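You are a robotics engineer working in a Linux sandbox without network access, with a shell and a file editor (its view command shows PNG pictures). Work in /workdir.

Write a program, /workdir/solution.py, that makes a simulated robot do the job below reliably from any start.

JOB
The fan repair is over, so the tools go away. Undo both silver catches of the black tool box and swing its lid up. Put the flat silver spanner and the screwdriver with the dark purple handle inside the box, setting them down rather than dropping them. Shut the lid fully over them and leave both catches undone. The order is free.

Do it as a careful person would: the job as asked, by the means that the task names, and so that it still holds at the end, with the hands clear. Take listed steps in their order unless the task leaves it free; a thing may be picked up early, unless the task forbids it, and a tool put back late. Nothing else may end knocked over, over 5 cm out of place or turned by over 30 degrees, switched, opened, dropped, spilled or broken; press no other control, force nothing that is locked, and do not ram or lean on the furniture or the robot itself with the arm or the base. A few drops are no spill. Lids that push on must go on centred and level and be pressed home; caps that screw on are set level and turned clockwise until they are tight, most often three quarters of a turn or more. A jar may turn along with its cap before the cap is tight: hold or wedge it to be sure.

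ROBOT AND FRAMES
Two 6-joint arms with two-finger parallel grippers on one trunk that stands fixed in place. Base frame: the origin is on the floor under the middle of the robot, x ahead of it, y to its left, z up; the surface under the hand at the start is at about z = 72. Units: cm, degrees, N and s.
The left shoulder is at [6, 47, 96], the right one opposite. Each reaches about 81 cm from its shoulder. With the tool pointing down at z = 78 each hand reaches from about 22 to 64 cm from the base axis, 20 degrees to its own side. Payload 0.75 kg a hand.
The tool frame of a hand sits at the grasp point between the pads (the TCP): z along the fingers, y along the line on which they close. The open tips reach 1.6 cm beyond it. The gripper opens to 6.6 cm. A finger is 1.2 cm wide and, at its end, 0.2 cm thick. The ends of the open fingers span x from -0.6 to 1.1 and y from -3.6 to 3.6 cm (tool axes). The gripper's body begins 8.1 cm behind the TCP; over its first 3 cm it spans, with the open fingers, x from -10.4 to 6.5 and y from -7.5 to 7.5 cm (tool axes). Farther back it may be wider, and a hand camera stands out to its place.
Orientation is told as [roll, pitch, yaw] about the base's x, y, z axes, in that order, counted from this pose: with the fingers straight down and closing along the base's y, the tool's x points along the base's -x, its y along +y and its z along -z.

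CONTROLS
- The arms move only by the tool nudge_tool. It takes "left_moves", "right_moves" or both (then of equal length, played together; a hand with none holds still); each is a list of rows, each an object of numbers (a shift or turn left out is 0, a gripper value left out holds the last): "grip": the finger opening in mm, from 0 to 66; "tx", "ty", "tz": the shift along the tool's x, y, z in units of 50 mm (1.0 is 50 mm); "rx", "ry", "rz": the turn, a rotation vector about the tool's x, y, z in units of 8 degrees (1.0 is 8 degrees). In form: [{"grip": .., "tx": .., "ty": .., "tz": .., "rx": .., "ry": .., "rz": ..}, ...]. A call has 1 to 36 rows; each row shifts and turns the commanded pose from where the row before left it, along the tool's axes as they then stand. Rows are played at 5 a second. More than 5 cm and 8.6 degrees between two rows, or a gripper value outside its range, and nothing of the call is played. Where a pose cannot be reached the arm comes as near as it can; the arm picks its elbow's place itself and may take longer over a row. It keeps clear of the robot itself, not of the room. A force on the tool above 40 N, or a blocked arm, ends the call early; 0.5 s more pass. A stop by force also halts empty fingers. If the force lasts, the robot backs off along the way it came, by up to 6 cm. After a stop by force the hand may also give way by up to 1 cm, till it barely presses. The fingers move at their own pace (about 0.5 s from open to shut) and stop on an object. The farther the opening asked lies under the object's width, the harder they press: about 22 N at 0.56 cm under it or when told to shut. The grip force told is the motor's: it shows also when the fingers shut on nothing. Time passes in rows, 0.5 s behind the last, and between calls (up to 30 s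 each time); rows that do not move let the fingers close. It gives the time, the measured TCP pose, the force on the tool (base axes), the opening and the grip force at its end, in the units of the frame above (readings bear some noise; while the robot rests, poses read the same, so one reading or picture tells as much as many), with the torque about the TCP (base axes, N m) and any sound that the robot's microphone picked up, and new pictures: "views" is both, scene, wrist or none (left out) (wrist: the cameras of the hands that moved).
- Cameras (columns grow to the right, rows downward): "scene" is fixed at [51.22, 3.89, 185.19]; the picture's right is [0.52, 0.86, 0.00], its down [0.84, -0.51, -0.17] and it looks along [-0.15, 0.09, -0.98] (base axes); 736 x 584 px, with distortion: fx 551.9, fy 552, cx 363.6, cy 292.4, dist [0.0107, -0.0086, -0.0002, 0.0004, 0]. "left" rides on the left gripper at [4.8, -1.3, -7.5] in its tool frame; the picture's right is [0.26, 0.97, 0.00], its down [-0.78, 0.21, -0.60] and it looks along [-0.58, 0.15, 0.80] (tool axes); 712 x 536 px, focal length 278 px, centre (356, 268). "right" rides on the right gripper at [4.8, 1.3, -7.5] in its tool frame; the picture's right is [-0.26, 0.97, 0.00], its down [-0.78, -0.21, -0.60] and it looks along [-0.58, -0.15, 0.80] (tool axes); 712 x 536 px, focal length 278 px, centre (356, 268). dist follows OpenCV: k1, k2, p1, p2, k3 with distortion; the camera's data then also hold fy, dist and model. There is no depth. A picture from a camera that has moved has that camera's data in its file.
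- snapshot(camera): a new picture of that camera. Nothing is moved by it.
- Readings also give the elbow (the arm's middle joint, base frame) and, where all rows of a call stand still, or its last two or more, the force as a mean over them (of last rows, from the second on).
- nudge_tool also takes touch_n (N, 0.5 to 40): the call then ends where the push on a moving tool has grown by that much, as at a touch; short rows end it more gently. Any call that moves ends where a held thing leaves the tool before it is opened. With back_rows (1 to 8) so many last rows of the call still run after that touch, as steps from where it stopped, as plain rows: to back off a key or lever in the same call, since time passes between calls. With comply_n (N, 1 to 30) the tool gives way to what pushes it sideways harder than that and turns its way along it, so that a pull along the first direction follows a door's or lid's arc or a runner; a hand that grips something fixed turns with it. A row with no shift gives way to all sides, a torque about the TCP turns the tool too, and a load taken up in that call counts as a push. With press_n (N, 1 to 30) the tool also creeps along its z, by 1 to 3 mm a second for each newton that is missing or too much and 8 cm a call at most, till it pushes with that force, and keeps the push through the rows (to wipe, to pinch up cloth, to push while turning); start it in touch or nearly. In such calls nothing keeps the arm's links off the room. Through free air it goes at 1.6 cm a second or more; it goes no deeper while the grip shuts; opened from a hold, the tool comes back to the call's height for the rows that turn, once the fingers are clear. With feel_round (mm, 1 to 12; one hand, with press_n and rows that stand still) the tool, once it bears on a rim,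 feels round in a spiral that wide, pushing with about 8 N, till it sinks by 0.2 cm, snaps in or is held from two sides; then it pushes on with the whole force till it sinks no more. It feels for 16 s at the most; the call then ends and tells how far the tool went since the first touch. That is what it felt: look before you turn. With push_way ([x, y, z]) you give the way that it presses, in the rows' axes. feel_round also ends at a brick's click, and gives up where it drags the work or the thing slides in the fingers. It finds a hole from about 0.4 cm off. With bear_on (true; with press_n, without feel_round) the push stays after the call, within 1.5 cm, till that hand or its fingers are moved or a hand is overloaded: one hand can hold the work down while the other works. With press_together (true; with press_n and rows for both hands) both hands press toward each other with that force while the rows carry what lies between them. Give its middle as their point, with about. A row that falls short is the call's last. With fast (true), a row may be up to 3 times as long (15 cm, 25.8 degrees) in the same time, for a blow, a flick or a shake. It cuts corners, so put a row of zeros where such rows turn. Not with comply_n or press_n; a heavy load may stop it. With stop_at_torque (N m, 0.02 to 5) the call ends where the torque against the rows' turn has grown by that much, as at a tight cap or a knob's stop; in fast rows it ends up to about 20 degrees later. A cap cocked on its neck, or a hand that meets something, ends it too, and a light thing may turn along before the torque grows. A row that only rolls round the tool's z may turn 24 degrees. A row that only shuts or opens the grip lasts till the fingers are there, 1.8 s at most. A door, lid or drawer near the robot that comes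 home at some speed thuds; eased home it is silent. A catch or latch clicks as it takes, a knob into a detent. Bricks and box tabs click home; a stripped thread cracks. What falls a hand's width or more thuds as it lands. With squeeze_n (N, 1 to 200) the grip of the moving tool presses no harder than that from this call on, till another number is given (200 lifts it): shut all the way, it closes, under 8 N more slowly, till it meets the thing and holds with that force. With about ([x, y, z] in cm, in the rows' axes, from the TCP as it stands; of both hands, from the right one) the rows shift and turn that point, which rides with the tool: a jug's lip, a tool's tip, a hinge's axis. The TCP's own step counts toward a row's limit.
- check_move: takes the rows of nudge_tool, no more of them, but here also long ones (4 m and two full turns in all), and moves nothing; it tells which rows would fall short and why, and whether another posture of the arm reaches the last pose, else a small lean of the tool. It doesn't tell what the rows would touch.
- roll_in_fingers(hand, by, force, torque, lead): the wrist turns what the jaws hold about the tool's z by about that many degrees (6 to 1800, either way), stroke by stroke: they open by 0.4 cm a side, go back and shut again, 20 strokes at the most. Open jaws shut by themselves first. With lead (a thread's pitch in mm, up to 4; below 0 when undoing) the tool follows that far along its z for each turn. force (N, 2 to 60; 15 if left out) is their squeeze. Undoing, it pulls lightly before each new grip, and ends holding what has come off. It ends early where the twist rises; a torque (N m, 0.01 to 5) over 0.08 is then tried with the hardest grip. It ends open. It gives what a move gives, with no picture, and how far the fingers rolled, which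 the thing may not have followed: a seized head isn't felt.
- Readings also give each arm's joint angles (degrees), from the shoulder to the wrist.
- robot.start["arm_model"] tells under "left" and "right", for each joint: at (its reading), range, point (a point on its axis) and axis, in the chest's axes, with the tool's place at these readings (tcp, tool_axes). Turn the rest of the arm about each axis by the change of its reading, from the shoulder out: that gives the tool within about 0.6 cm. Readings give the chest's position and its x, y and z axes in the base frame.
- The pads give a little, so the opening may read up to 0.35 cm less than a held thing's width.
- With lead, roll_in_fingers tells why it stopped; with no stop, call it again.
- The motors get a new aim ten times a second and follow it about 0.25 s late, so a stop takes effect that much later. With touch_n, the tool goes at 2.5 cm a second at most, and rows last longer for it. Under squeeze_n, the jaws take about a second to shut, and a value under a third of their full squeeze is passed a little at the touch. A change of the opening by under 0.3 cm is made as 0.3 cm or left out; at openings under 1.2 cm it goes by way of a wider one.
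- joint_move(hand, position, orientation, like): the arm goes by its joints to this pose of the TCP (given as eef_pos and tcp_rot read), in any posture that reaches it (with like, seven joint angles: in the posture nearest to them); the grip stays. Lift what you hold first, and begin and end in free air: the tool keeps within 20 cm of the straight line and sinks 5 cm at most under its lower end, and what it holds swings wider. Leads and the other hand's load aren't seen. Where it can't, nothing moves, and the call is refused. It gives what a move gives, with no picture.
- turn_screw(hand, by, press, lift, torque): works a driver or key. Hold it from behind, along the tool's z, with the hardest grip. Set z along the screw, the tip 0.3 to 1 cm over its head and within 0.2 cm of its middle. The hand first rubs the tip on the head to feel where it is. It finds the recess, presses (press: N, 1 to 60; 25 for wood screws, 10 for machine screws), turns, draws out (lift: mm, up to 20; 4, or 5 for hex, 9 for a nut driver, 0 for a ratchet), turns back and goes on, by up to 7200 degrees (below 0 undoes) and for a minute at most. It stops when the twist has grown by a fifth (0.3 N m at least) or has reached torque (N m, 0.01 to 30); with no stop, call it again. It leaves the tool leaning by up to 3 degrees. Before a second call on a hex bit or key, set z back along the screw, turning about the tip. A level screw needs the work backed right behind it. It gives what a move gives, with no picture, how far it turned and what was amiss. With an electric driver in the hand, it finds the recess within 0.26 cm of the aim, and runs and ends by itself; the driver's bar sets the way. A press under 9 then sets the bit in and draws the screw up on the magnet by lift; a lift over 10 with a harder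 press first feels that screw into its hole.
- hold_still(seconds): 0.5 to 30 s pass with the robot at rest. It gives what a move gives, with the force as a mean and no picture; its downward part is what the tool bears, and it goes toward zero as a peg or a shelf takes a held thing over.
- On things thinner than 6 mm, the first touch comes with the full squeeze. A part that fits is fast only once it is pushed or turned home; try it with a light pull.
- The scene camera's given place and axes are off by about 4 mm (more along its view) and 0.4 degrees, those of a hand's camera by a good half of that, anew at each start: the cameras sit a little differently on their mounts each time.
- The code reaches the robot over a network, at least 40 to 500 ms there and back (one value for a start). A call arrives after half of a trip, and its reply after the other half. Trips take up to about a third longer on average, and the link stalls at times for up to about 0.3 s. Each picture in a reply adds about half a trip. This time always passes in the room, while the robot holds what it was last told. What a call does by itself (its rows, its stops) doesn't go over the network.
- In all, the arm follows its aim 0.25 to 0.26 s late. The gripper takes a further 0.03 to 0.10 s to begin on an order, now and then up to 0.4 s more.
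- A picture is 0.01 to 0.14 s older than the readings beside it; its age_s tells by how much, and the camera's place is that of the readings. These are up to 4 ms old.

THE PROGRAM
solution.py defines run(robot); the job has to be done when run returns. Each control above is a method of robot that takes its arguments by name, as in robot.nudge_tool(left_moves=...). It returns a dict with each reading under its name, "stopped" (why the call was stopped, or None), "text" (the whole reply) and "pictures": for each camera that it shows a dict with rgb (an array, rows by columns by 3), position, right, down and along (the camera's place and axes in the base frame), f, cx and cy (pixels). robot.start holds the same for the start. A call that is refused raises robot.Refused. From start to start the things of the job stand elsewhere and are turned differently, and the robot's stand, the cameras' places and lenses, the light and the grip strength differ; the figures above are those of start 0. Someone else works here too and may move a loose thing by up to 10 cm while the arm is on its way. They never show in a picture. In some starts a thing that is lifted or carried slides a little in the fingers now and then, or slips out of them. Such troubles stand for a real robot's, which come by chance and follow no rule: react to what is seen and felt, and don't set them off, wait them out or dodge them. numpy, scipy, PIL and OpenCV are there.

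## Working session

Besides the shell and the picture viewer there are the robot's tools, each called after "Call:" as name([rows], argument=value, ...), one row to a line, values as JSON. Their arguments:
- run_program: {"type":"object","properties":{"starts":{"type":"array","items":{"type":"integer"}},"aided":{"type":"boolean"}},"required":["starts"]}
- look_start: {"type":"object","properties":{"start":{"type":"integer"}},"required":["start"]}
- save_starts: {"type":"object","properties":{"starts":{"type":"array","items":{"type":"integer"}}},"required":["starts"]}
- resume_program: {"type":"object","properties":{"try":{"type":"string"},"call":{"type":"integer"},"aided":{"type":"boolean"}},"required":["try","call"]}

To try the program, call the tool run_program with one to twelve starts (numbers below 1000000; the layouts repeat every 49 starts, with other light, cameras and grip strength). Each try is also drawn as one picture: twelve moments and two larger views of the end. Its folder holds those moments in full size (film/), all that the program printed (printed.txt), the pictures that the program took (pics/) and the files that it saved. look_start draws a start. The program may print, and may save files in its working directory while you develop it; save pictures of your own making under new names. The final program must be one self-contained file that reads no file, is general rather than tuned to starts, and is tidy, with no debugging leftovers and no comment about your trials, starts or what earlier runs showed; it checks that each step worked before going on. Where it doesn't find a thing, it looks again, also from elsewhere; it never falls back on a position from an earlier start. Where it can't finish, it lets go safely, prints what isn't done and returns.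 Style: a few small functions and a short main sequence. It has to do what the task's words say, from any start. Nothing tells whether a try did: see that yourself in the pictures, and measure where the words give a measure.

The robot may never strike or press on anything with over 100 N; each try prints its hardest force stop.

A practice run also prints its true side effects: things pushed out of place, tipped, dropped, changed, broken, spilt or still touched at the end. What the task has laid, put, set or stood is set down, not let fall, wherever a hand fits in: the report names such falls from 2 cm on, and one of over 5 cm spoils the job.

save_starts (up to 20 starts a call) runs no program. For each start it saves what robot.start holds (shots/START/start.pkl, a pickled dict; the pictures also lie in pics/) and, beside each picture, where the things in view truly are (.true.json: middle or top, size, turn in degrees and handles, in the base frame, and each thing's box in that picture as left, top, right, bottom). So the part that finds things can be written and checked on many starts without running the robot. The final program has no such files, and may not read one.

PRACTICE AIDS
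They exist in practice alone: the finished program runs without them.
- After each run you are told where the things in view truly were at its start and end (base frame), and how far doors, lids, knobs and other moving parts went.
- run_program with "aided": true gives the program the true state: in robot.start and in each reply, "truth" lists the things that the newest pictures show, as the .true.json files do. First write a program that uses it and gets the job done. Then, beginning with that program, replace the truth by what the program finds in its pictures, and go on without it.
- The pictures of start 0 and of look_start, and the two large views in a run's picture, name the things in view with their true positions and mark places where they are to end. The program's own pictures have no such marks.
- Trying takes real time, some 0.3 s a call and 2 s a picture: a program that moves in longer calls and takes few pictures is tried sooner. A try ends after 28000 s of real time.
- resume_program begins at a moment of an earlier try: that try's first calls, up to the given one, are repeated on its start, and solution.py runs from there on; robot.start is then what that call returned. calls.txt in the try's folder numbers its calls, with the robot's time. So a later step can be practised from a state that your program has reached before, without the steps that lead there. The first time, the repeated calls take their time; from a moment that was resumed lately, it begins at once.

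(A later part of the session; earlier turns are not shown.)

```bash
cd /workdir && wc -l src/p*.py && cat src/p1.py src/p2.py
```

```text
  311 src/p1.py
  210 src/p2.py
  104 src/p3.py
   88 src/p4.py
  109 src/p45.py
  193 src/p5.py
  219 src/p6.py
   52 src/p7.py
 1286 total
"""Put the spanner and the screwdriver away in the tool box. Units: cm and degrees."""
import copy
import itertools

import cv2
import numpy as np
from scipy.ndimage import map_coordinates
from scipy.spatial.transform import Rotation

X, Y, Z = 0, 1, 2
TABLE = 72.0


class Unfinished(Exception):
    """A step of the job could not be done."""


# ---------------------------------------------------------------- geometry

def shift(x=0.0, y=0.0, z=0.0):
    """Translations as 4x4 matrices; the arguments broadcast."""
    offset = np.stack(np.broadcast_arrays(x, y, z), -1)
    pose = np.tile(np.eye(4), offset.shape[:-1] + (1, 1))
    pose[..., :3, 3] = offset
    return pose


def rot(axis, angle):
    """Rotations about X, Y or Z as 4x4 matrices."""
    i, j = (axis + 1) % 3, (axis + 2) % 3
    pose = np.tile(np.eye(4), np.shape(angle) + (1, 1))
    pose[..., i, i] = pose[..., j, j] = np.cos(np.radians(angle))
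    pose[..., j, i] = np.sin(np.radians(angle))
    pose[..., i, j] = -pose[..., j, i]
    return pose


def small_pose(values):
    return shift(*values[:3]) @ rot(X, values[3]) @ rot(Y, values[4]) @ rot(Z, values[5])


def place(pose, points):
    """Points (n, 3) of a frame, seen from outside it."""
    return np.asarray(points, float) @ np.swapaxes(pose[..., :3, :3], -1, -2) + pose[..., None, :3, 3]


def unit(vectors):
    return vectors / np.linalg.norm(vectors, axis=-1, keepdims=True)


def angle_of(y, x):
    return np.degrees(np.arctan2(y, x))


def wrapped(angle):
    return (angle + 180) % 360 - 180


def step_size(step):
    """Length of a motion in cm, 2.5 degrees of turn counting as 1 cm."""
    turn = np.degrees(np.arccos(np.clip((np.trace(step, axis1=-2, axis2=-1) - 2) / 2, -1, 1)))
    return np.maximum(np.linalg.norm(step[..., :3, 3], axis=-1), turn / 2.5)


def fraction(step, share):
    part = shift(*share * step[:3, 3])
    part[:3, :3] = Rotation.from_rotvec(share * Rotation.from_matrix(step[:3, :3]).as_rotvec()).as_matrix()
    return part


def resampled(points, lengths):
    """Evenly spaced points on a polyline, at most one unit of the given segment lengths apart."""
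    along = np.r_[0, np.cumsum(lengths + 1e-6)]
    stops = np.linspace(0, along[-1], int(along[-1]) + 2)
    return np.stack([np.interp(stops, along, column) for column in points.T], -1)


def grid(*axes):
    """All combinations of the given values, one flat array per axis."""
    return [a.ravel() for a in np.meshgrid(*axes, indexing="ij")]


def choices(*axes):
    """Like grid, as columns that broadcast against the steps of a path."""
    return [column[:, None] for column in grid(*axes)]


inverse = np.linalg.inv

# ---------------------------------------------------------------- the arms

LOWEST = np.array([-45, -55, 27, -168, 12, -168])
HIGHEST = np.array([95, 66, 150, 168, 121, 168])
PARKED = np.array([-15, -20, 91, 0, 109, -15.0])
HAND_LENGTH, TIP = 19.97, 1.6


def link_poses(side, q):
    """Frames of the upper arm, the forearm and the tool; side is 1 (right) or -1 (left)."""
    q = np.moveaxis(np.asarray(q, float), -1, 0)
    upper = shift(6, -47 * side, 96) @ rot(Z, side * q[0]) @ rot(Y, q[1])
    fore = upper @ shift(5.95, 0, 30) @ rot(Y, q[2])
    wrist = fore @ shift(z=30) @ rot(Z, side * q[3]) @ rot(Y, q[4]) @ rot(Z, side * q[5])
    return upper, fore, wrist @ shift(z=HAND_LENGTH)


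def joints_for(side, tool):
    """Joint angles that give these tool poses; NaN where there are none."""
    x, y, z = np.moveaxis((tool @ shift(z=-HAND_LENGTH))[..., :3, 3] - [6, -47 * side, 96], -1, 0)
    upper, kink = np.hypot(5.95, 30), angle_of(5.95, 30)
    bend = np.arccos(np.clip((x * x + y * y + z * z - upper ** 2 - 900) / (60 * upper), -1, 1))
    waist, elbow = angle_of(y, x), np.degrees(bend) + kink
    shoulder = angle_of(np.hypot(x, y), z) - angle_of(30 * np.sin(bend), upper + 30 * np.cos(bend)) - kink
    rest = rot(Y, -shoulder - elbow) @ rot(Z, -waist) @ tool
    q = np.stack([side * waist, shoulder, elbow, side * angle_of(rest[..., 1, 2], rest[..., 0, 2]),
                  np.degrees(np.arccos(np.clip(rest[..., 2, 2], -1, 1))),
                  side * angle_of(rest[..., 2, 1], -rest[..., 2, 0])], -1)
    return np.where(((q >= LOWEST) & (q <= HIGHEST)).all(-1, keepdims=True), q, np.nan)


def gravity_load(q):
    """Rough gravity torque on each joint, in N m."""
    _, shoulder, elbow, roll, pitch, _ = np.moveaxis(np.radians(q), -1, 0)
    fore = shoulder + elbow
    hand = np.sin(fore) * np.cos(pitch) + np.cos(fore) * np.cos(roll) * np.sin(pitch)
    at_elbow = 3.3 * np.sin(fore) + 0.65 * hand
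    at_shoulder = at_elbow + 5.7 * np.sin(shoulder) + 1.1 * np.cos(shoulder)
    return at_shoulder[..., None] * np.eye(6)[1] + at_elbow[..., None] * np.eye(6)[2]


def servo_lag(q, way):
    """How far the command leads the joints while they move the given way (-1 to 1)."""
    load = gravity_load(q)
    return way * ([0.15, 0.5, 0.25, 0.25, 0.27, 0.18] + 0.09 * abs(load)) - load * [0, 0.22, 0.13, 0, 0, 0]


class Arm:
    """One arm, moved in true joint angles: reading errors and joint friction are made up for."""

    def __init__(self, robot, hand):
        self.robot, self.hand, self.side = robot, hand, 1 if hand == "right" else -1
        self.errors = np.zeros(14)      # joint offsets (6), sag (2), camera mount (6)
        self.reply, self.heard = robot.start, ""
        self.command, self.way = self.tool, np.zeros(6)
        self.grip, self.jams = 6.6, []      # jams: tool poses at which the hand met something unforeseen

    @property
    def reading(self):
        return np.delete(self.reply[self.hand + "_joint angles"], 2)

    @property
    def gap(self):
        return self.reply[self.hand + "_finger_gap"]

    @property
    def joints(self):
        return self.corrected(self.reading, self.errors)

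    @property
    def tool(self):
        return link_poses(self.side, self.joints)[2]

    @staticmethod
    def corrected(reading, errors):
        return reading + errors[:6] + gravity_load(reading) * np.r_[0, errors[6:8], 0, 0, 0]

    def as_read(self, q):
        return 2 * q - self.corrected(q, self.errors)

    def camera_pose(self, reading, errors):
        mount = shift(4.8, 1.3 * self.side, -7.5) @ rot(Z, 90 + 14.83 * self.side) @ rot(X, -36.65)
        return link_poses(self.side, self.corrected(reading, errors))[2] @ small_pose(errors[8:]) @ mount

    def follow(self, path, grips=None, pace=2.5, free=True, **options):
        """Go through joint waypoints, about pace cm a row. Tells whether the arm got through."""
        grips = np.r_[self.grip, np.broadcast_to(self.grip if grips is None else grips, len(path))]
        points = np.c_[np.vstack([self.joints, path]), grips, np.pad(np.broadcast_to(pace, len(path)), (1, 0), "edge")]
        points = resampled(points, abs(np.diff(points, axis=0)).max(1) / 2)
        tools = link_poses(self.side, points[:, :6])[2]
        steps = np.maximum(step_size(inverse(tools[:-1]) @ tools[1:]), abs(np.diff(points, axis=0)).max(1) / 3)
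        points = resampled(points, steps / points[1:, 7])
        for first in range(0, len(points) - 1, 32):
            if not self.play(points[first:first + 33], free, **(options if first + 33 >= len(points) else {})):
                return False
        return True

    def play(self, points, free, **options):
        """One call of the robot; in free air its reply also corrects the tracked command."""
        rows = []
        for before, point in zip(points, points[1:]):
            q = point[:6]
            self.way = np.clip(self.way + (q - before[:6]) / 0.12, -1, 1)
            goal = link_poses(self.side, self.as_read(q) + servo_lag(q, self.way))[2]
            step = inverse(self.command) @ goal
            step = fraction(step, min(1, 3.3 / (step_size(step) + 1e-9)))
            self.command = self.command @ step
            turn = Rotation.from_matrix(step[:3, :3]).as_rotvec(degrees=True)
            values = np.r_[step[:3, 3] / 5, turn / 8, np.clip(10 * point[6], 0, 66)]
            rows.append(dict(zip(("tx", "ty", "tz", "rx", "ry", "rz", "grip"), values.tolist())))
        self.grip = points[-1, 6]
        self.reply = self.robot.nudge_tool(**{self.hand + "_moves": rows + [{}] * 2}, **options)
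        self.heard += "".join(line for line in self.reply["text"].splitlines() if "heard" in line)
        slip = inverse(self.command) @ link_poses(self.side, self.reading + servo_lag(self.reading, self.way))[2]
        if self.reply["stopped"] or step_size(slip) > 4:
            self.command, self.way = link_poses(self.side, self.reading)[2], np.zeros(6)
            return False
        if free:
            self.command = self.command @ fraction(slip, 0.8 * min(1, 1.5 / (step_size(slip) + 1e-9)))
        return True

    def short_of(self, q):
        """How far the fingertips are from their place at a joint pose."""
        return np.linalg.norm((self.tool - link_poses(self.side, q)[2]) @ [0, 0, TIP, 1])

    def settle(self, q, within=0.12):
        """Home in on a joint pose in free air."""
        for _ in range(3):
            if self.short_of(q) > within:
                self.follow([q])


# ---------------------------------------------------------------- keeping clear

def hand_shape(gap, fingers=5):
    """Balls (x, y, z, radius) that cover the hand, in the tool frame; fewer finger sections leave out the tips."""
    balls = [(0, 0, z, 3.6) for z in (-13, -17, -20)] + [(5, 0, -8, 2.0), (-8, 0, -10.5, 2.6), (-7, 0, -13, 3.2)]
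    balls += [(x, y, -9.8, 1.8) for x in (-1.2, 1.2) for y in (-5.9, -3, 0, 3, 5.9)]
    for back, thick, half in ((8, 2.4, 3.3), (6, 2.4, 3.0), (3.5, 1.6, 1.9), (1.5, 0.8, 1.1), (0.15, 0.3, 0.6))[:fingers]:
        balls += [(0.2 + i * (half - thick / 2), j * (gap + thick) / 2, TIP - back, thick / 2)
                  for i in (-1, 1) for j in (-1, 1)]
    return np.array(balls)


def block(frame, low, high):
    """An obstacle: the inverse of its centre's pose, and its half sizes."""
    low, high = np.array(low, float), np.array(high, float)
    return np.float32(inverse(frame @ shift(*(low + high) / 2))), np.float32((high - low)[:, None] / 2)


def distance(blocks, points):
    """Distance of points (..., n, 3) from the nearest obstacle."""
    columns, nearest = np.ascontiguousarray(points.reshape(-1, 3).T, np.float32), np.float32(np.inf)
    for to_block, half in blocks:
        out = abs(to_block[:3, :3] @ columns + to_block[:3, 3:]) - half
        nearest = np.minimum(nearest, np.sqrt((np.maximum(out, 0) ** 2).sum(0)) + np.minimum(out.max(0), 0))
    return nearest.reshape(points.shape[:-1])


def clearance(side, q, shape, blocks):
    """Least room between the obstacles and the arm with this hand shape; -9 out of reach."""
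    _, fore, tool = link_poses(side, q)
    points = np.concatenate([place(tool, shape[:, :3]), place(fore, [(0, 0, z) for z in range(0, 30, 5)])], -2)
    return np.nan_to_num((distance(blocks, points) - np.r_[shape[:, 3], [3.8] * 6]).min(-1), nan=-9)


ROBOT = [block(np.eye(4), (-30, -60, 78), (18, 60, 83.5)), block(np.eye(4), (-25, -8, 78), (-8, 8, 200))]
WALLS = [block(np.eye(4), (-50, -120, 0), (150, -76, 200)), block(np.eye(4), (-50, 85, 0), (150, 120, 200))]


def table_top(height=0.0):
    return [block(np.eye(4), (-50, -120, 0), (150, 120, TABLE + height))]


def route(side, start, goal, shape, blocks):
    """Joint waypoints to the goal that keep 3 cm of room, or as much as the ends have, or at need less."""
    rng, share = np.random.default_rng(0), np.linspace(0, 1, 33)[1:-1]
    weights = np.maximum(1 - abs(3 * share[:, None] - np.arange(4)), 0)
    at_start, at_goal = clearance(side, [start, goal], shape, blocks)
    near_ends = np.minimum(at_start + 12 * share, at_goal + 12 * (1 - share))
    for room, less in ((3, 0.3), (2.5, 0.8), (2, 1.2)):
        for spread in (0, 8, 16, 16, 30, 30, 45, 45):
            vias = np.array([2 * start + goal, start + 2 * goal]) / 3
            vias = vias + spread * (rng.normal(size=(150, 1, 6)) + 0.6 * rng.normal(size=(150, 2, 6)))
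            vias = np.clip(vias[:150 if spread else 1], LOWEST, HIGHEST)
            ways = np.concatenate([np.tile(start, (len(vias), 1, 1)), vias, np.tile(goal, (len(vias), 1, 1))], 1)
            ways = ways[(clearance(side, weights @ ways, shape, blocks) >= np.minimum(room, near_ends) - less).all(1)]
            if len(ways):
                return ways[np.linalg.norm(np.diff(ways, axis=1), axis=2).sum(1).argmin(), 1:]
        if start is not PARKED and goal is not PARKED:
            return np.vstack([route(side, start, PARKED, shape, blocks), route(side, PARKED, goal, shape, blocks)])
    raise Unfinished("there is no free way for an arm")


def travel(arm, goal, blocks, grip=None, load=(), **options):
    """Move through free air to a joint pose."""
    shape = np.vstack([hand_shape(arm.gap), hand_shape(arm.gap if grip is None else grip), *load])
    for pace in (2.5, 1.2, 1.2):
        if arm.follow(route(arm.side, arm.joints, goal, shape, blocks), grip, pace, **options):
            return
    raise Unfinished(f"the {arm.hand} arm is held up on its way")


def path_costs(arm, tools, shape, blocks, room=0.3):
    """How hard these tool paths (paths, poses, 4, 4) are on the arm; infinite where the reach or the room is lacking."""
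    q = joints_for(arm.side, tools)
    strain = np.maximum(1 - np.minimum(q - LOWEST, HIGHEST - q) / [10, 10, 20, 20, 20, 20], 0).sum(-1).max(-1)
    jump = abs(np.diff(q, axis=1)).max((1, 2))
    costs = np.where(jump < 30, 2 * strain + jump / 30, np.inf)
    guard = clearance(arm.side, arm.as_read(q[jump < 30]), hand_shape(6.6), ROBOT)      # as the robot checks itself
    spare = np.minimum(clearance(arm.side, q[jump < 30], shape, blocks) - room, guard - 0.2).min(-1)
    costs[jump < 30] += np.where(spare < 0, np.inf, np.maximum(1.5 - spare, 0) ** 2)
    for jam in arm.jams:
        costs += 6 * np.exp(-(step_size(inverse(jam) @ tools).min(-1) / 7) ** 2)
    return costs


def best_path(arms, tools, cost, shape, blocks):
    """The easiest of these tool paths as (cost, arm, joint path); no arm if none can be followed."""
    costs = cost + np.array([path_costs(arm, tools, shape, blocks) for arm in arms])
    hand, index = np.unravel_index(costs.argmin(), costs.shape)
    return costs.min(), arms[hand] if costs.min() < np.inf else None, joints_for(arms[hand].side, tools[index])
# ---------------------------------------------------------------- pictures

class View:
    """A picture; a hand's picture keeps the arm and its joint readings."""

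    def __init__(self, picture, arm=None):
        self.arm, self.reading = arm, arm and arm.reading
        self.rgb = picture["rgb"]
        self.lens = np.array([[picture["f"], 0, picture["cx"] - 0.5],
                              [0, picture.get("fy", picture["f"]), picture["cy"] - 0.5], [0, 0, 1]])
        if "dist" in picture:
            self.rgb = cv2.undistort(self.rgb, self.lens, np.array(picture["dist"]))
        self.told = shift(*picture["position"])
        self.told[:3, :3] = np.column_stack([picture["right"], picture["down"], picture["along"]])
        self.pose = arm.camera_pose(arm.reading, arm.errors) if arm else self.told
        self.logs = np.log(cv2.GaussianBlur(self.rgb.astype(np.float32), (0, 0), 0.7) + 4)
        self.warmth, self.light = self.logs[..., 0] - self.logs[..., 2], self.logs.mean(-1)

    def pixels(self, points):
        seen = place(inverse(self.pose), points) @ self.lens.T
        return seen[..., :2] / np.maximum(seen[..., 2:], 1e-3)

    def rays(self, pixels):
        return unit(np.c_[pixels, np.ones(len(pixels))] @ inverse(self.lens).T)

    def unhidden(self, pixels):
        """Which pixels the open fingers leave free."""
        return (pixels[..., 1] < 175) | (abs(pixels[..., 0] - 356) < 70) | (self.arm is None)

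    def sample(self, image, pixels):
        """Values at these pixels; NaN outside the picture and on the fingers."""
        values = map_coordinates(image, [pixels[..., 1], pixels[..., 0]], order=1, cval=np.nan)
        return np.where(self.unhidden(pixels), values, np.nan)


def fit(misses, values, sigmas, tolerance, means):
    """Two robust Gauss-Newton steps; misses beyond the tolerance count less and less."""
    for _ in range(2):
        now = misses(values)
        weights = 1 / np.hypot(tolerance, now) / np.sqrt(2)
        slopes = np.array([misses(values + 1e-3 * step) - now for step in np.diag(sigmas)]) * weights / 1e-3
        pull = slopes @ (weights * now) + (values - means) / sigmas
        values = values - sigmas * np.linalg.solve(slopes @ slopes.T + np.eye(len(values)), pull)
    return values


def turned(poses, vectors):
    return (poses[..., :3, :3] @ vectors[..., None])[..., 0]


def joined(parts):
    return [np.concatenate(column) for column in zip(*parts)]


# ---------------------------------------------------------------- finding the box

HINGE = shift(-10.7, 0, 84.4)       # in the box's frame: x out of its front, z the height
BODY_PROFILE = [(0.8, 72), (0.35, 84.3)]       # (inset from 40 x 21 cm, height)
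LID_PROFILE = [(0, 84.4), (0.4, 88.5), (0.56, 89.1), (1.0, 89.54), (1.6, 89.7)]
OPEN_LID_PROFILE = np.add(LID_PROFILE, (0.25, 0))
SHUT, OPEN = 0, 105
CATCH_PIVOT, CATCH_SPACING = shift(10.7, 0, 82.3), 11.2


def flat_pose(values):
    return shift(values[0], values[1]) @ rot(Z, values[2])


def lid_swing(angle):
    """The motion of the lid in the box's frame."""
    return HINGE @ rot(Y, -np.asarray(angle)) @ inverse(HINGE)


def outline(eye, lid, count):
    """Points on the box's silhouette from an eye (box frame), their edges' directions and outward normals."""
    parts = []
    for swing, profile in [(0, BODY_PROFILE), (lid, OPEN_LID_PROFILE)] if lid else [(0, BODY_PROFILE[:1] + LID_PROFILE)]:
        rings = place(lid_swing(swing), [[(i * (10.5 - inset), j * (20 - inset), z)
                                          for i, j in ((1, 1), (-1, 1), (-1, -1), (1, -1))] for inset, z in profile])
        starts, edges = rings.reshape(-1, 3), (np.roll(rings, 1, axis=1) - rings).reshape(-1, 3)
        normals = unit(np.cross(starts - eye, edges))
        normals *= np.sign(normals @ (eye - starts.mean(0)))[:, None]
        outer = (normals @ (starts - eye).T).max(1) < 1e-6
        parts.append(joined([((starts + share * edges)[outer], edges[outer], normals[outer])
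                             for share in np.linspace(0.14, 0.86, count)]))
    if lid:
        parts = [[column[((own[0] - eye) @ other[2].T).max(1) > 2] for column in own] for own, other in (parts, parts[::-1])]
    return joined(parts)


def find_edges(view, box, lid, reach):
    """Look across the outline for the step from box to background: points, directions and the rays that saw them."""
    points, edges, normals = outline(place(inverse(box), view.pose[None, :3, 3])[0], lid, 24)
    pixels = view.pixels(place(box, points))
    across = unit(view.pixels(place(box, points + 0.05 * normals)) - pixels)
    steps = np.arange(-reach - 1, reach + 1.1, 0.25)
    profile = view.sample(view.warmth + 0.3 * view.light, pixels[:, None] + steps[:, None] * across[:, None])
    rise = np.nan_to_num(profile[:, 8:] - profile[:, :-8])
    seen = rise.max(1) > 0.14
    return points[seen], edges[seen], view.rays(pixels + steps[4:-4][rise.argmax(1), None] * across)[seen]


def edge_misses(cameras, points, edges, rays):
    """By how many pixels the rays pass the box's edges, for cameras in the box's frame."""
    return 278 * (unit(np.cross(turned(cameras, rays), edges)) * unit(points - cameras[..., :3, 3])).sum(1)


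def find_box(view, lid, near, spread, turn):
    """The box as (x, y, heading) around a guess in a scene picture, and the share of its outline that shows."""
    x, y = grid(near[0] + np.arange(-spread, spread + 1), near[1] + np.arange(-spread, spread + 1))
    best = (-np.inf,)
    for heading in near[2] + np.arange(-turn, turn + 1, 3):
        eye = place(inverse(flat_pose((*near[:2], heading))), view.pose[None, :3, 3])[0]
        points, _, normals = outline(eye, lid, 6)
        outside, inside = (view.sample(view.warmth + 0.3 * view.light,
                                       view.pixels(place(flat_pose((x, y, heading)), points + out * normals)))
                           for out in (0.9, -0.9))
        steps = np.clip((outside - inside) / 0.35, -0.3, 1)
        scores = np.nansum(steps, 1) / len(points)
        top = scores.argmax()
        best = max(best, (scores[top], x[top], y[top], heading, np.nanmean(steps[top])))
    box = np.array(best[1:4], float)
    for reach in (9, 6, 4, 2, 2):
        found = find_edges(view, flat_pose(box), lid, reach)
        found = [column[found[0][:, Z] > TABLE + 1] for column in found]    # the walls mirror the table at their foot
        box = fit(lambda at: edge_misses(inverse(flat_pose(at)) @ view.pose, *found), box, np.ones(3), reach / 8, box)
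    return box, best[4]


def lid_top(view, box):
    """Log brightness of the place where the top of the shut lid lies."""
    return top_view(view, flat_pose(box) @ shift(z=89.7), 17)[..., round(9 / CELL):-round(9 / CELL)].mean(0)


def catch_shine(views, box):
    """How much brighter than the wall beside them the places of the shut catches look."""
    shines = [0.0]
    for view, y in itertools.product(views, (-CATCH_SPACING, CATCH_SPACING)):
        spots = place(flat_pose(box), [(11.7, y, 84), (10.5, y / 2, 83), (10.5, y * 1.5, 83)])
        if unit(view.pose[:3, 3] - spots[0]) @ flat_pose(box)[:3, 0] > 0.35:
            light = view.sample(view.light, view.pixels(spots))
            shines.append(light[0] - light[1:].max())
    return np.nanmedian(shines)


# ---------------------------------------------------------------- calibration

ARM_SIGMAS = np.r_[1, 0.6, 0.6, 4, 1.5, 2, 0.04, 0.1, [0.25] * 3, [0.3] * 3]
SCENE_SIGMAS = np.r_[0.4, 0.4, 1.2, [0.4] * 3]


def features(view):
    """SIFT features as rays and descriptors."""
    grey = (255 * (cv2.cvtColor(view.rgb, cv2.COLOR_RGB2GRAY) / 255) ** 0.6).astype(np.uint8)
    spots, looks = cv2.SIFT_create(2000, contrastThreshold=0.012).detectAndCompute(grey, None)
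    pixels = np.array([spot.pt for spot in spots]) - 0.25
    keep = view.unhidden(pixels)
    return view.rays(pixels[keep]), np.sqrt(looks / looks.sum(1, keepdims=True))[keep]


def matches(views):
    """Pairs of rays to the same spot: first views, their rays, second views, their rays."""
    found, poses, pairs = [features(view) for view in views], np.array([view.pose for view in views]), []
    for i, j in zip(*np.triu_indices(len(views), 1)):
        gaps = np.sqrt(np.maximum(2 - 2 * found[i][1] @ found[j][1].T, 0))
        best, two = gaps.argmin(1), np.partition(gaps, 1, axis=1)
        sure = (two[:, 0] < 0.78 * two[:, 1]) & (gaps.argmin(0)[best] == np.arange(len(best)))
        pair = np.full(sure.sum(), i), found[i][0][sure], np.full(sure.sum(), j), found[j][0][best[sure]]
        near = abs(ray_misses(poses, *pair)) < 50
        pairs.append([column[near & (near.sum() >= 8)] for column in pair])
    return joined(pairs)


def ray_misses(poses, i, first, j, second):
    """By how many pixels matched rays pass each other."""
    base, first, second = unit(poses[i, :3, 3] - poses[j, :3, 3]), turned(poses[i], first), turned(poses[j], second)
    across = np.cross(base, first), np.cross(base, second)
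    return 278 * (across[0] * second).sum(1) / np.sqrt((across[0] ** 2 + across[1] ** 2).sum(1))


def calibrate(arms, views, scene, box):
    """Fit both arms' errors, the scene camera's and the box's place to all pictures.

    The views come arm by arm. Gives the scene camera's pose, the box and the median miss in pixels."""
    readings = [np.reshape([view.reading for view in views if view.arm is arm], (-1, 6)) for arm in arms]
    pairs, views = matches(views), views + [scene]

    def cameras(values):
        hands = [arm.camera_pose(*known) for arm, *known in zip(arms, readings, values[:28].reshape(2, 14))]
        return np.concatenate(hands + [[scene.told @ small_pose(values[28:34])]])

    def misses(values):
        poses = cameras(values)
        in_box = inverse(flat_pose(values[34:])) @ poses
        return np.r_[ray_misses(poses, *pairs), edge_misses(in_box[seen_by], *edges)]

    values = means = np.r_[np.zeros(34), box]
    for tolerance, reach in ((12, 0), (6, 0), (3, 0), (1.5, 0), (0.8, 0), (4, 16), (2, 8), (1, 4), (0.6, 2.5), (0.5, 2.5)):
        for view, pose in zip(views, cameras(values)):
            view.pose = pose
        found = [find_edges(view, flat_pose(values[34:]), SHUT, reach) for view in (views if reach else [scene])]
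        edges = joined(found)
        seen_by = np.repeat(np.arange(-len(found), 0), [len(part[0]) for part in found])
        values = fit(misses, values, np.r_[ARM_SIGMAS, ARM_SIGMAS, SCENE_SIGMAS, 2, 2, 2], tolerance, means)
    arms[0].errors, arms[1].errors = values[:28].reshape(2, 14)
    for view, pose in zip(views, cameras(values)):
        view.pose = pose
    return values[34:], np.median(abs(misses(values)))
```

```bash
cd /workdir && cat src/p3.py src/p4.py
```

```text
# ---------------------------------------------------------------- paths at the box

DOWN = rot(Y, 180)
PAD = shift(0.25, 0, TIP)       # the middle between the fingertips' ends


def box_blocks(box, lid, undone=()):
    """The box's walls, its catches, and its lid with the lip and the handle, as obstacles."""
    blocks = [block(box @ rot(Z, turn), (out - 0.6, -half, TABLE), (out, half, 84.3))
              for turn, out, half in ((0, 10.2, 19.7), (90, 19.7, 10.2), (180, 10.2, 19.7), (270, 19.7, 10.2))]
    blocks += [block(box @ shift(y=side * CATCH_SPACING), (10.5, -1.9, 80), (15.6, 1.9, 82.5) if side in undone else (12.3, 1.9, 86.5))
               for side in (-1, 1)]
    if lid is not None:
        blocks += [block(box @ lid_swing(lid), (-10.2, -19.8, 84.4), (10.2, 19.8, 89.7)),
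                   block(box @ lid_swing(lid), (10.2, -13, 84.4), (11.2, 13, 86.5)),
                   block(box @ lid_swing(lid), (-1.1, -8, 89.7), (1.1, 8, 91.7))]
    return blocks


def keyframes(*rows):
    """The columns of a table of key poses, with steps put in between."""
    return resampled(np.array(rows, float), np.full(len(rows) - 1, 2.0 - 1e-3)).T


def catch_paths(box, side):
    """Shut fingertips slide down the lid behind a catch's tab and lever it out and down."""
    out, up, late = np.array([(1.2, 8.5, 0), (0.3, 6.6, 0), (-0.1, 5.3, 0), (-0.1, 4.3, 0), (0.2, 3.2, 0), (1.5, 2.7, 0.3),
                              (2.7, 1.9, 0.6), (3.6, 0.5, 1), (3.9, -1.3, 1), (4.1, 1.5, 1), (4.1, 5, 1), (3.5, 9, 1)]).T
    tilt, more, last_lean, roll, twist = choices(np.arange(-30, 31, 10), [0, 4, 8], [-5, 0, 5, 12], [90, -90], [-30, 0, 30])
    lean = (4 + abs(tilt) / 5 + more) * (1 - late) + last_lean * late
    tips = box @ CATCH_PIVOT @ shift(out, side * CATCH_SPACING, up) @ rot(X, tilt) @ rot(Y, lean)
    cost = abs(tilt) / 30 + (8 - more) / 4 + (12 - last_lean) / 20 + abs(twist) / 60
    return tips @ rot(Z, roll + late * twist) @ DOWN @ inverse(PAD), cost.ravel()


# Key poses of the lower fingertip at the lid's front edge:
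# lid angle, distance out from the edge and up from it, depth under it, the hand's turn against the lid, finger gap.
LIFT_BY_LIP = [(0, 4, -0.7, 0, -15, 6.6), (0, -0.2, -0.7, 0, -15, 6.6), (1, -0.2, 0, 0, -22, 6.6), (5, -0.3, 0, 0, -28, 6.6)]
SWING_BY_RIM = [(8, -0.3, 0, 1.2, -18, 6.6), (15, -0.3, 0, 1.8, -10, 6.6), (27, -0.3, 0, 2, 5, 6.6),
                (40, -0.1, 0, 2, 22, 6.6), (50, 0.1, 0, 2, 35, 5), (52, 0.5, 1, 2, 42, 0), (57, 0.4, 0.55, 2, 55, 0),
                (62, 0.3, 0.2, 2, 70, 0), *[(angle, -0.1, 0, 2.2, 84, 0) for angle in (67, 80, 92, 104)],
                (104, -2.1, 0, 2.2, 84, 4), (104, -2.1, 0, -3.5, 84, 4)]
LOWER_BY_LIP = [(4, -0.2, 0, 0, -23, 6.6), (1, 0, 0, 0, -22, 6.6), (0, 0.4, -0.3, 0, -20, 6.6), (0, 4, -0.3, 0, -20, 6.6)]
RIM_KEYS = {OPEN: keyframes(*LIFT_BY_LIP, *SWING_BY_RIM), SHUT: keyframes(*SWING_BY_RIM[::-1], *LOWER_BY_LIP)}
HANDLE_ANGLES = {OPEN: np.linspace(0, 103, 21), SHUT: np.linspace(103, 0, 21)}


def rim_paths(box, keys):
    """One finger carries the lid by its lip, then by its rim; near upright the jaws pinch its front wall."""
    angle, out, up, depth, turn, gap = keys
    yaw, last_yaw, spot, roll = choices(np.arange(-45, 46, 15), np.arange(-45, 46, 15), [-15, -7, 0, 7, 15], [0, 180])
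    cost = abs(yaw) / 45 + abs(last_yaw) / 90 + abs(spot) / 10
    yaw = yaw + (last_yaw - yaw) * np.minimum(angle / 63, 1)
    touch = box @ lid_swing(angle) @ shift(10.5 + out, spot * np.interp(angle, (25, 58), (0, 1)), 84.4 + up) @ rot(Y, turn)
    tips = touch @ shift(0.6 * abs(np.sin(np.radians(yaw))) - depth, 0, gap / 2) @ rot(Z, yaw)
    return tips @ rot(Y, -90) @ rot(Z, 90 + roll) @ inverse(PAD), cost.ravel()


def handle_paths(box, motions):
    """The jaws come down on the carry handle, take it through the motions (box frame) and draw back."""
    tilt, lean, spot, roll = choices(np.arange(-50, 51, 10), [0, 10, 20], [-4, 0, 4], [90, -90])
    cost = abs(tilt) / 100 + lean / 15 + abs(spot) / 20
    back = np.r_[4, np.zeros(len(motions)), 4]
    motions = np.concatenate([motions[:1], motions, motions[-1:]])
    grasp = box @ motions @ shift(0, spot, 91.2) @ rot(Y, lean) @ shift(z=0.6 * abs(np.sin(np.radians(tilt))) + lean / 50 - 1.1)
    return grasp @ rot(X, tilt) @ shift(z=back) @ rot(Z, roll) @ DOWN @ inverse(PAD), cost.ravel()


def fork_paths(box, goal):
    """The open jaws straddle the carry handle, twist against it and so slide the box to the goal."""
    share, twist, back = keyframes((0, 60, 5), (0, 60, 0), (0, 33, 0), (0.5, 33, 0), (1, 33, 0), (1, 60, 0), (1, 60, 5))
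    tilt, spot, roll = choices(np.arange(-40, 41, 10), [-2, 0, 2], [0, 180])
    way = 1 if goal[2] > box[2] else -1
    fork = flat_pose((box + share[:, None] * (goal - box)).T) @ shift(0, spot, 91.2) @ rot(Z, -way * twist) @ rot(Y, tilt)
    tips = fork @ shift(z=back + abs(tilt) / 200 - 1.1)
    return tips @ rot(Z, roll) @ DOWN @ inverse(PAD), (abs(tilt) / 40 + abs(spot) / 4).ravel()


def viewpoints(arm, target, blocks, spread, slant, nearest, farthest):
    """Joint poses in free air whose camera sees a place near the target (x, y, z) past the fingers."""
    draws = np.random.default_rng(1).uniform((-spread, -spread, 0, 0, nearest, 0), (spread, spread, 360, 1, farthest, 360), (6000, 6))
    x, y, around, aslant, away, roll = draws.T
    cameras = shift(*target) @ shift(x, y) @ rot(Z, around) @ rot(Y, 180 - slant * aslant ** 0.5) @ shift(z=-away)
    mount = inverse(arm.tool) @ arm.camera_pose(arm.reading, arm.errors)
    q = joints_for(arm.side, cameras @ rot(Z, roll) @ rot(X, -22) @ inverse(mount))
    return q[clearance(arm.side, q, hand_shape(6.6), blocks) > 2.5]


def lookouts(arm, box, blocks, count=10):
    """A short tour of varied viewpoints round the box."""
    q = viewpoints(arm, (*box[:2], 89), blocks, 10, 60, 24, 42)
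    q = q[q[:, 2] > 42][:4 * count]
    if len(q) < count:
        return []
    gaps = np.linalg.norm((q[:, None] - q) / [0.6, 0.8, 1, 1.2, 1, 2.5], axis=2)
    chosen = [np.linalg.norm(q - arm.joints, axis=1).argmin()]
    while len(chosen) < count:
        chosen.append(gaps[chosen].min(0).argmax())
    tour = [chosen.pop(0)]
    while chosen:
        tour.append(chosen.pop(np.linalg.norm(q[chosen] - q[tour[-1]], axis=1).argmin()))
    return q[tour]


# ---------------------------------------------------------------- finding the tools

CELL = 0.25
SEEN = 0.42     # the least score of a tool that is really there


def silver(red, green, blue):
    return (red + green + blue) / 3 - 2 * np.maximum(red - blue - 0.15, 0)


def scarlet(red, green, blue):
    return red - np.maximum(green, blue)


def purple(red, green, blue):
    return 6 * np.minimum((red + blue) / 2 - green, 0.3 - (red - green) / 2)


class Tool:
    """A tool along its own x. Stripes (colour, from, to, width) tell its look, balls (x, radius) its shape."""

    def __init__(self, name, height, width, balance, rolls, stripes, balls):
        self.name, self.height, self.width, self.balance, self.stripes = name, height, width, balance, stripes
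        self.opening, self.rolls = width + 1.8, rolls
        self.shape = np.array([(x, 0, 0, radius) for x, radius in balls])
        self.spot, self.stowed, self.misses = None, False, 0    # spot: where it was last seen, as x, y, heading

    def held_by(self, arm):
        return abs(arm.gap - self.width) < 0.75

    def seen_at(self, spot):
        """A tool that looks the same from both ends keeps the heading it had."""
        if self.spot is not None and not self.balance and abs(wrapped(spot[2] - self.spot[2])) > 90:
            spot = spot + (0, 0, 180)
        self.spot = spot

    @property
    def rest(self):
        return flat_pose(self.spot) @ shift(z=TABLE)

    def balls_in(self, frame):
        return place(inverse(frame) @ self.rest @ shift(z=self.height), self.shape[:, :3])


def rolls_up_to(most, step, cost):
    """Sideways tilts of the hand, each with its cost."""
    return [(roll, cost * (roll / most) ** 2) for roll in range(-most, most + 1, step)]


def tools_to_put_away():
    return [Tool("spanner", 0.4, 1.5, 0.0, rolls_up_to(9, 3, 12), [(silver, x, x + 4.5, 1.5) for x in (-6.9, -2.4, 2.1)],
                 [(-7.5, 1.2), (-5, 0.8), (-2.5, 0.8), (0, 0.8), (2.5, 0.8), (5, 0.9), (7.2, 1.5)]),
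            Tool("screwdriver", 1.4, 2.6, -4.5, rolls_up_to(40, 5, 1.5), [(purple, -9, -3.5, 2.6), (scarlet, -0.7, 2, 1.3)],
                 [(-8.3, 1.4), (-6, 1.4), (-4, 1.4), (-2, 1.1), (1, 0.7), (4, 0.4), (7, 0.4), (9.3, 0.4)])]


def top_view(view, frame, reach):
    """Log colours of a square of the frame's xy plane, rows along its y."""
    x, y = np.meshgrid(*[np.arange(-reach, reach + CELL / 2, CELL)] * 2)
    pixels = view.pixels(place(frame, np.stack([x, y, 0 * x], -1)))
    return np.array([view.sample(view.logs[..., channel], pixels) for channel in range(3)])


def find_tool(view, tool, near=(45, 0), reach=66):
    """The likeliest (x, y, heading) of a lying tool, and how well its stripes stand out from both their sides.

    In a search round the tool's last spot, a fainter match is enough at that very spot."""
    logs = top_view(view, shift(*near[:2], TABLE + tool.height), reach)
    maps = {colour: colour(*logs) for colour, *_ in tool.stripes}
    maps = {colour: np.fmax(values, np.nanmedian(values)) for colour, values in maps.items()}
    middle, best = reach / CELL, (0.0, None)
    favour = np.where(np.hypot(*np.indices(logs[0].shape) - middle) < 3 / CELL * (near is tool.spot), 1.6, 1)
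    for heading in range(0, 360, 3):
        turn = cv2.getRotationMatrix2D((middle, middle), heading, 1)
        turned_maps = {colour: cv2.warpAffine(values, turn, values.shape, borderMode=cv2.BORDER_REPLICATE)
                       for colour, values in maps.items()}
        score = favour ** len(tool.stripes)
        for colour, start, end, width in tool.stripes:
            mean = cv2.blur(turned_maps[colour], (round((end - start) / CELL) | 1, round(0.85 * width / CELL) | 1))
            sides = np.maximum(*(np.roll(mean, round(side * (width / 2 + 1.7) / CELL), 0) for side in (-1, 1)))
            score = score * np.roll(np.maximum(mean - sides, 0), -round((start + end) / 2 / CELL), 1)
        _, top, _, cell = cv2.minMaxLoc(score)
        x, y, _ = place(flat_pose((*near[:2], heading)), [(*CELL * (np.array(cell) - middle), 0)])[0]
        if top > best[0] and 17 < x < 70 and -56 < y < 62:
            best = top, np.array([x, y, heading])
    return best[1], best[0] ** (1 / len(tool.stripes))
```

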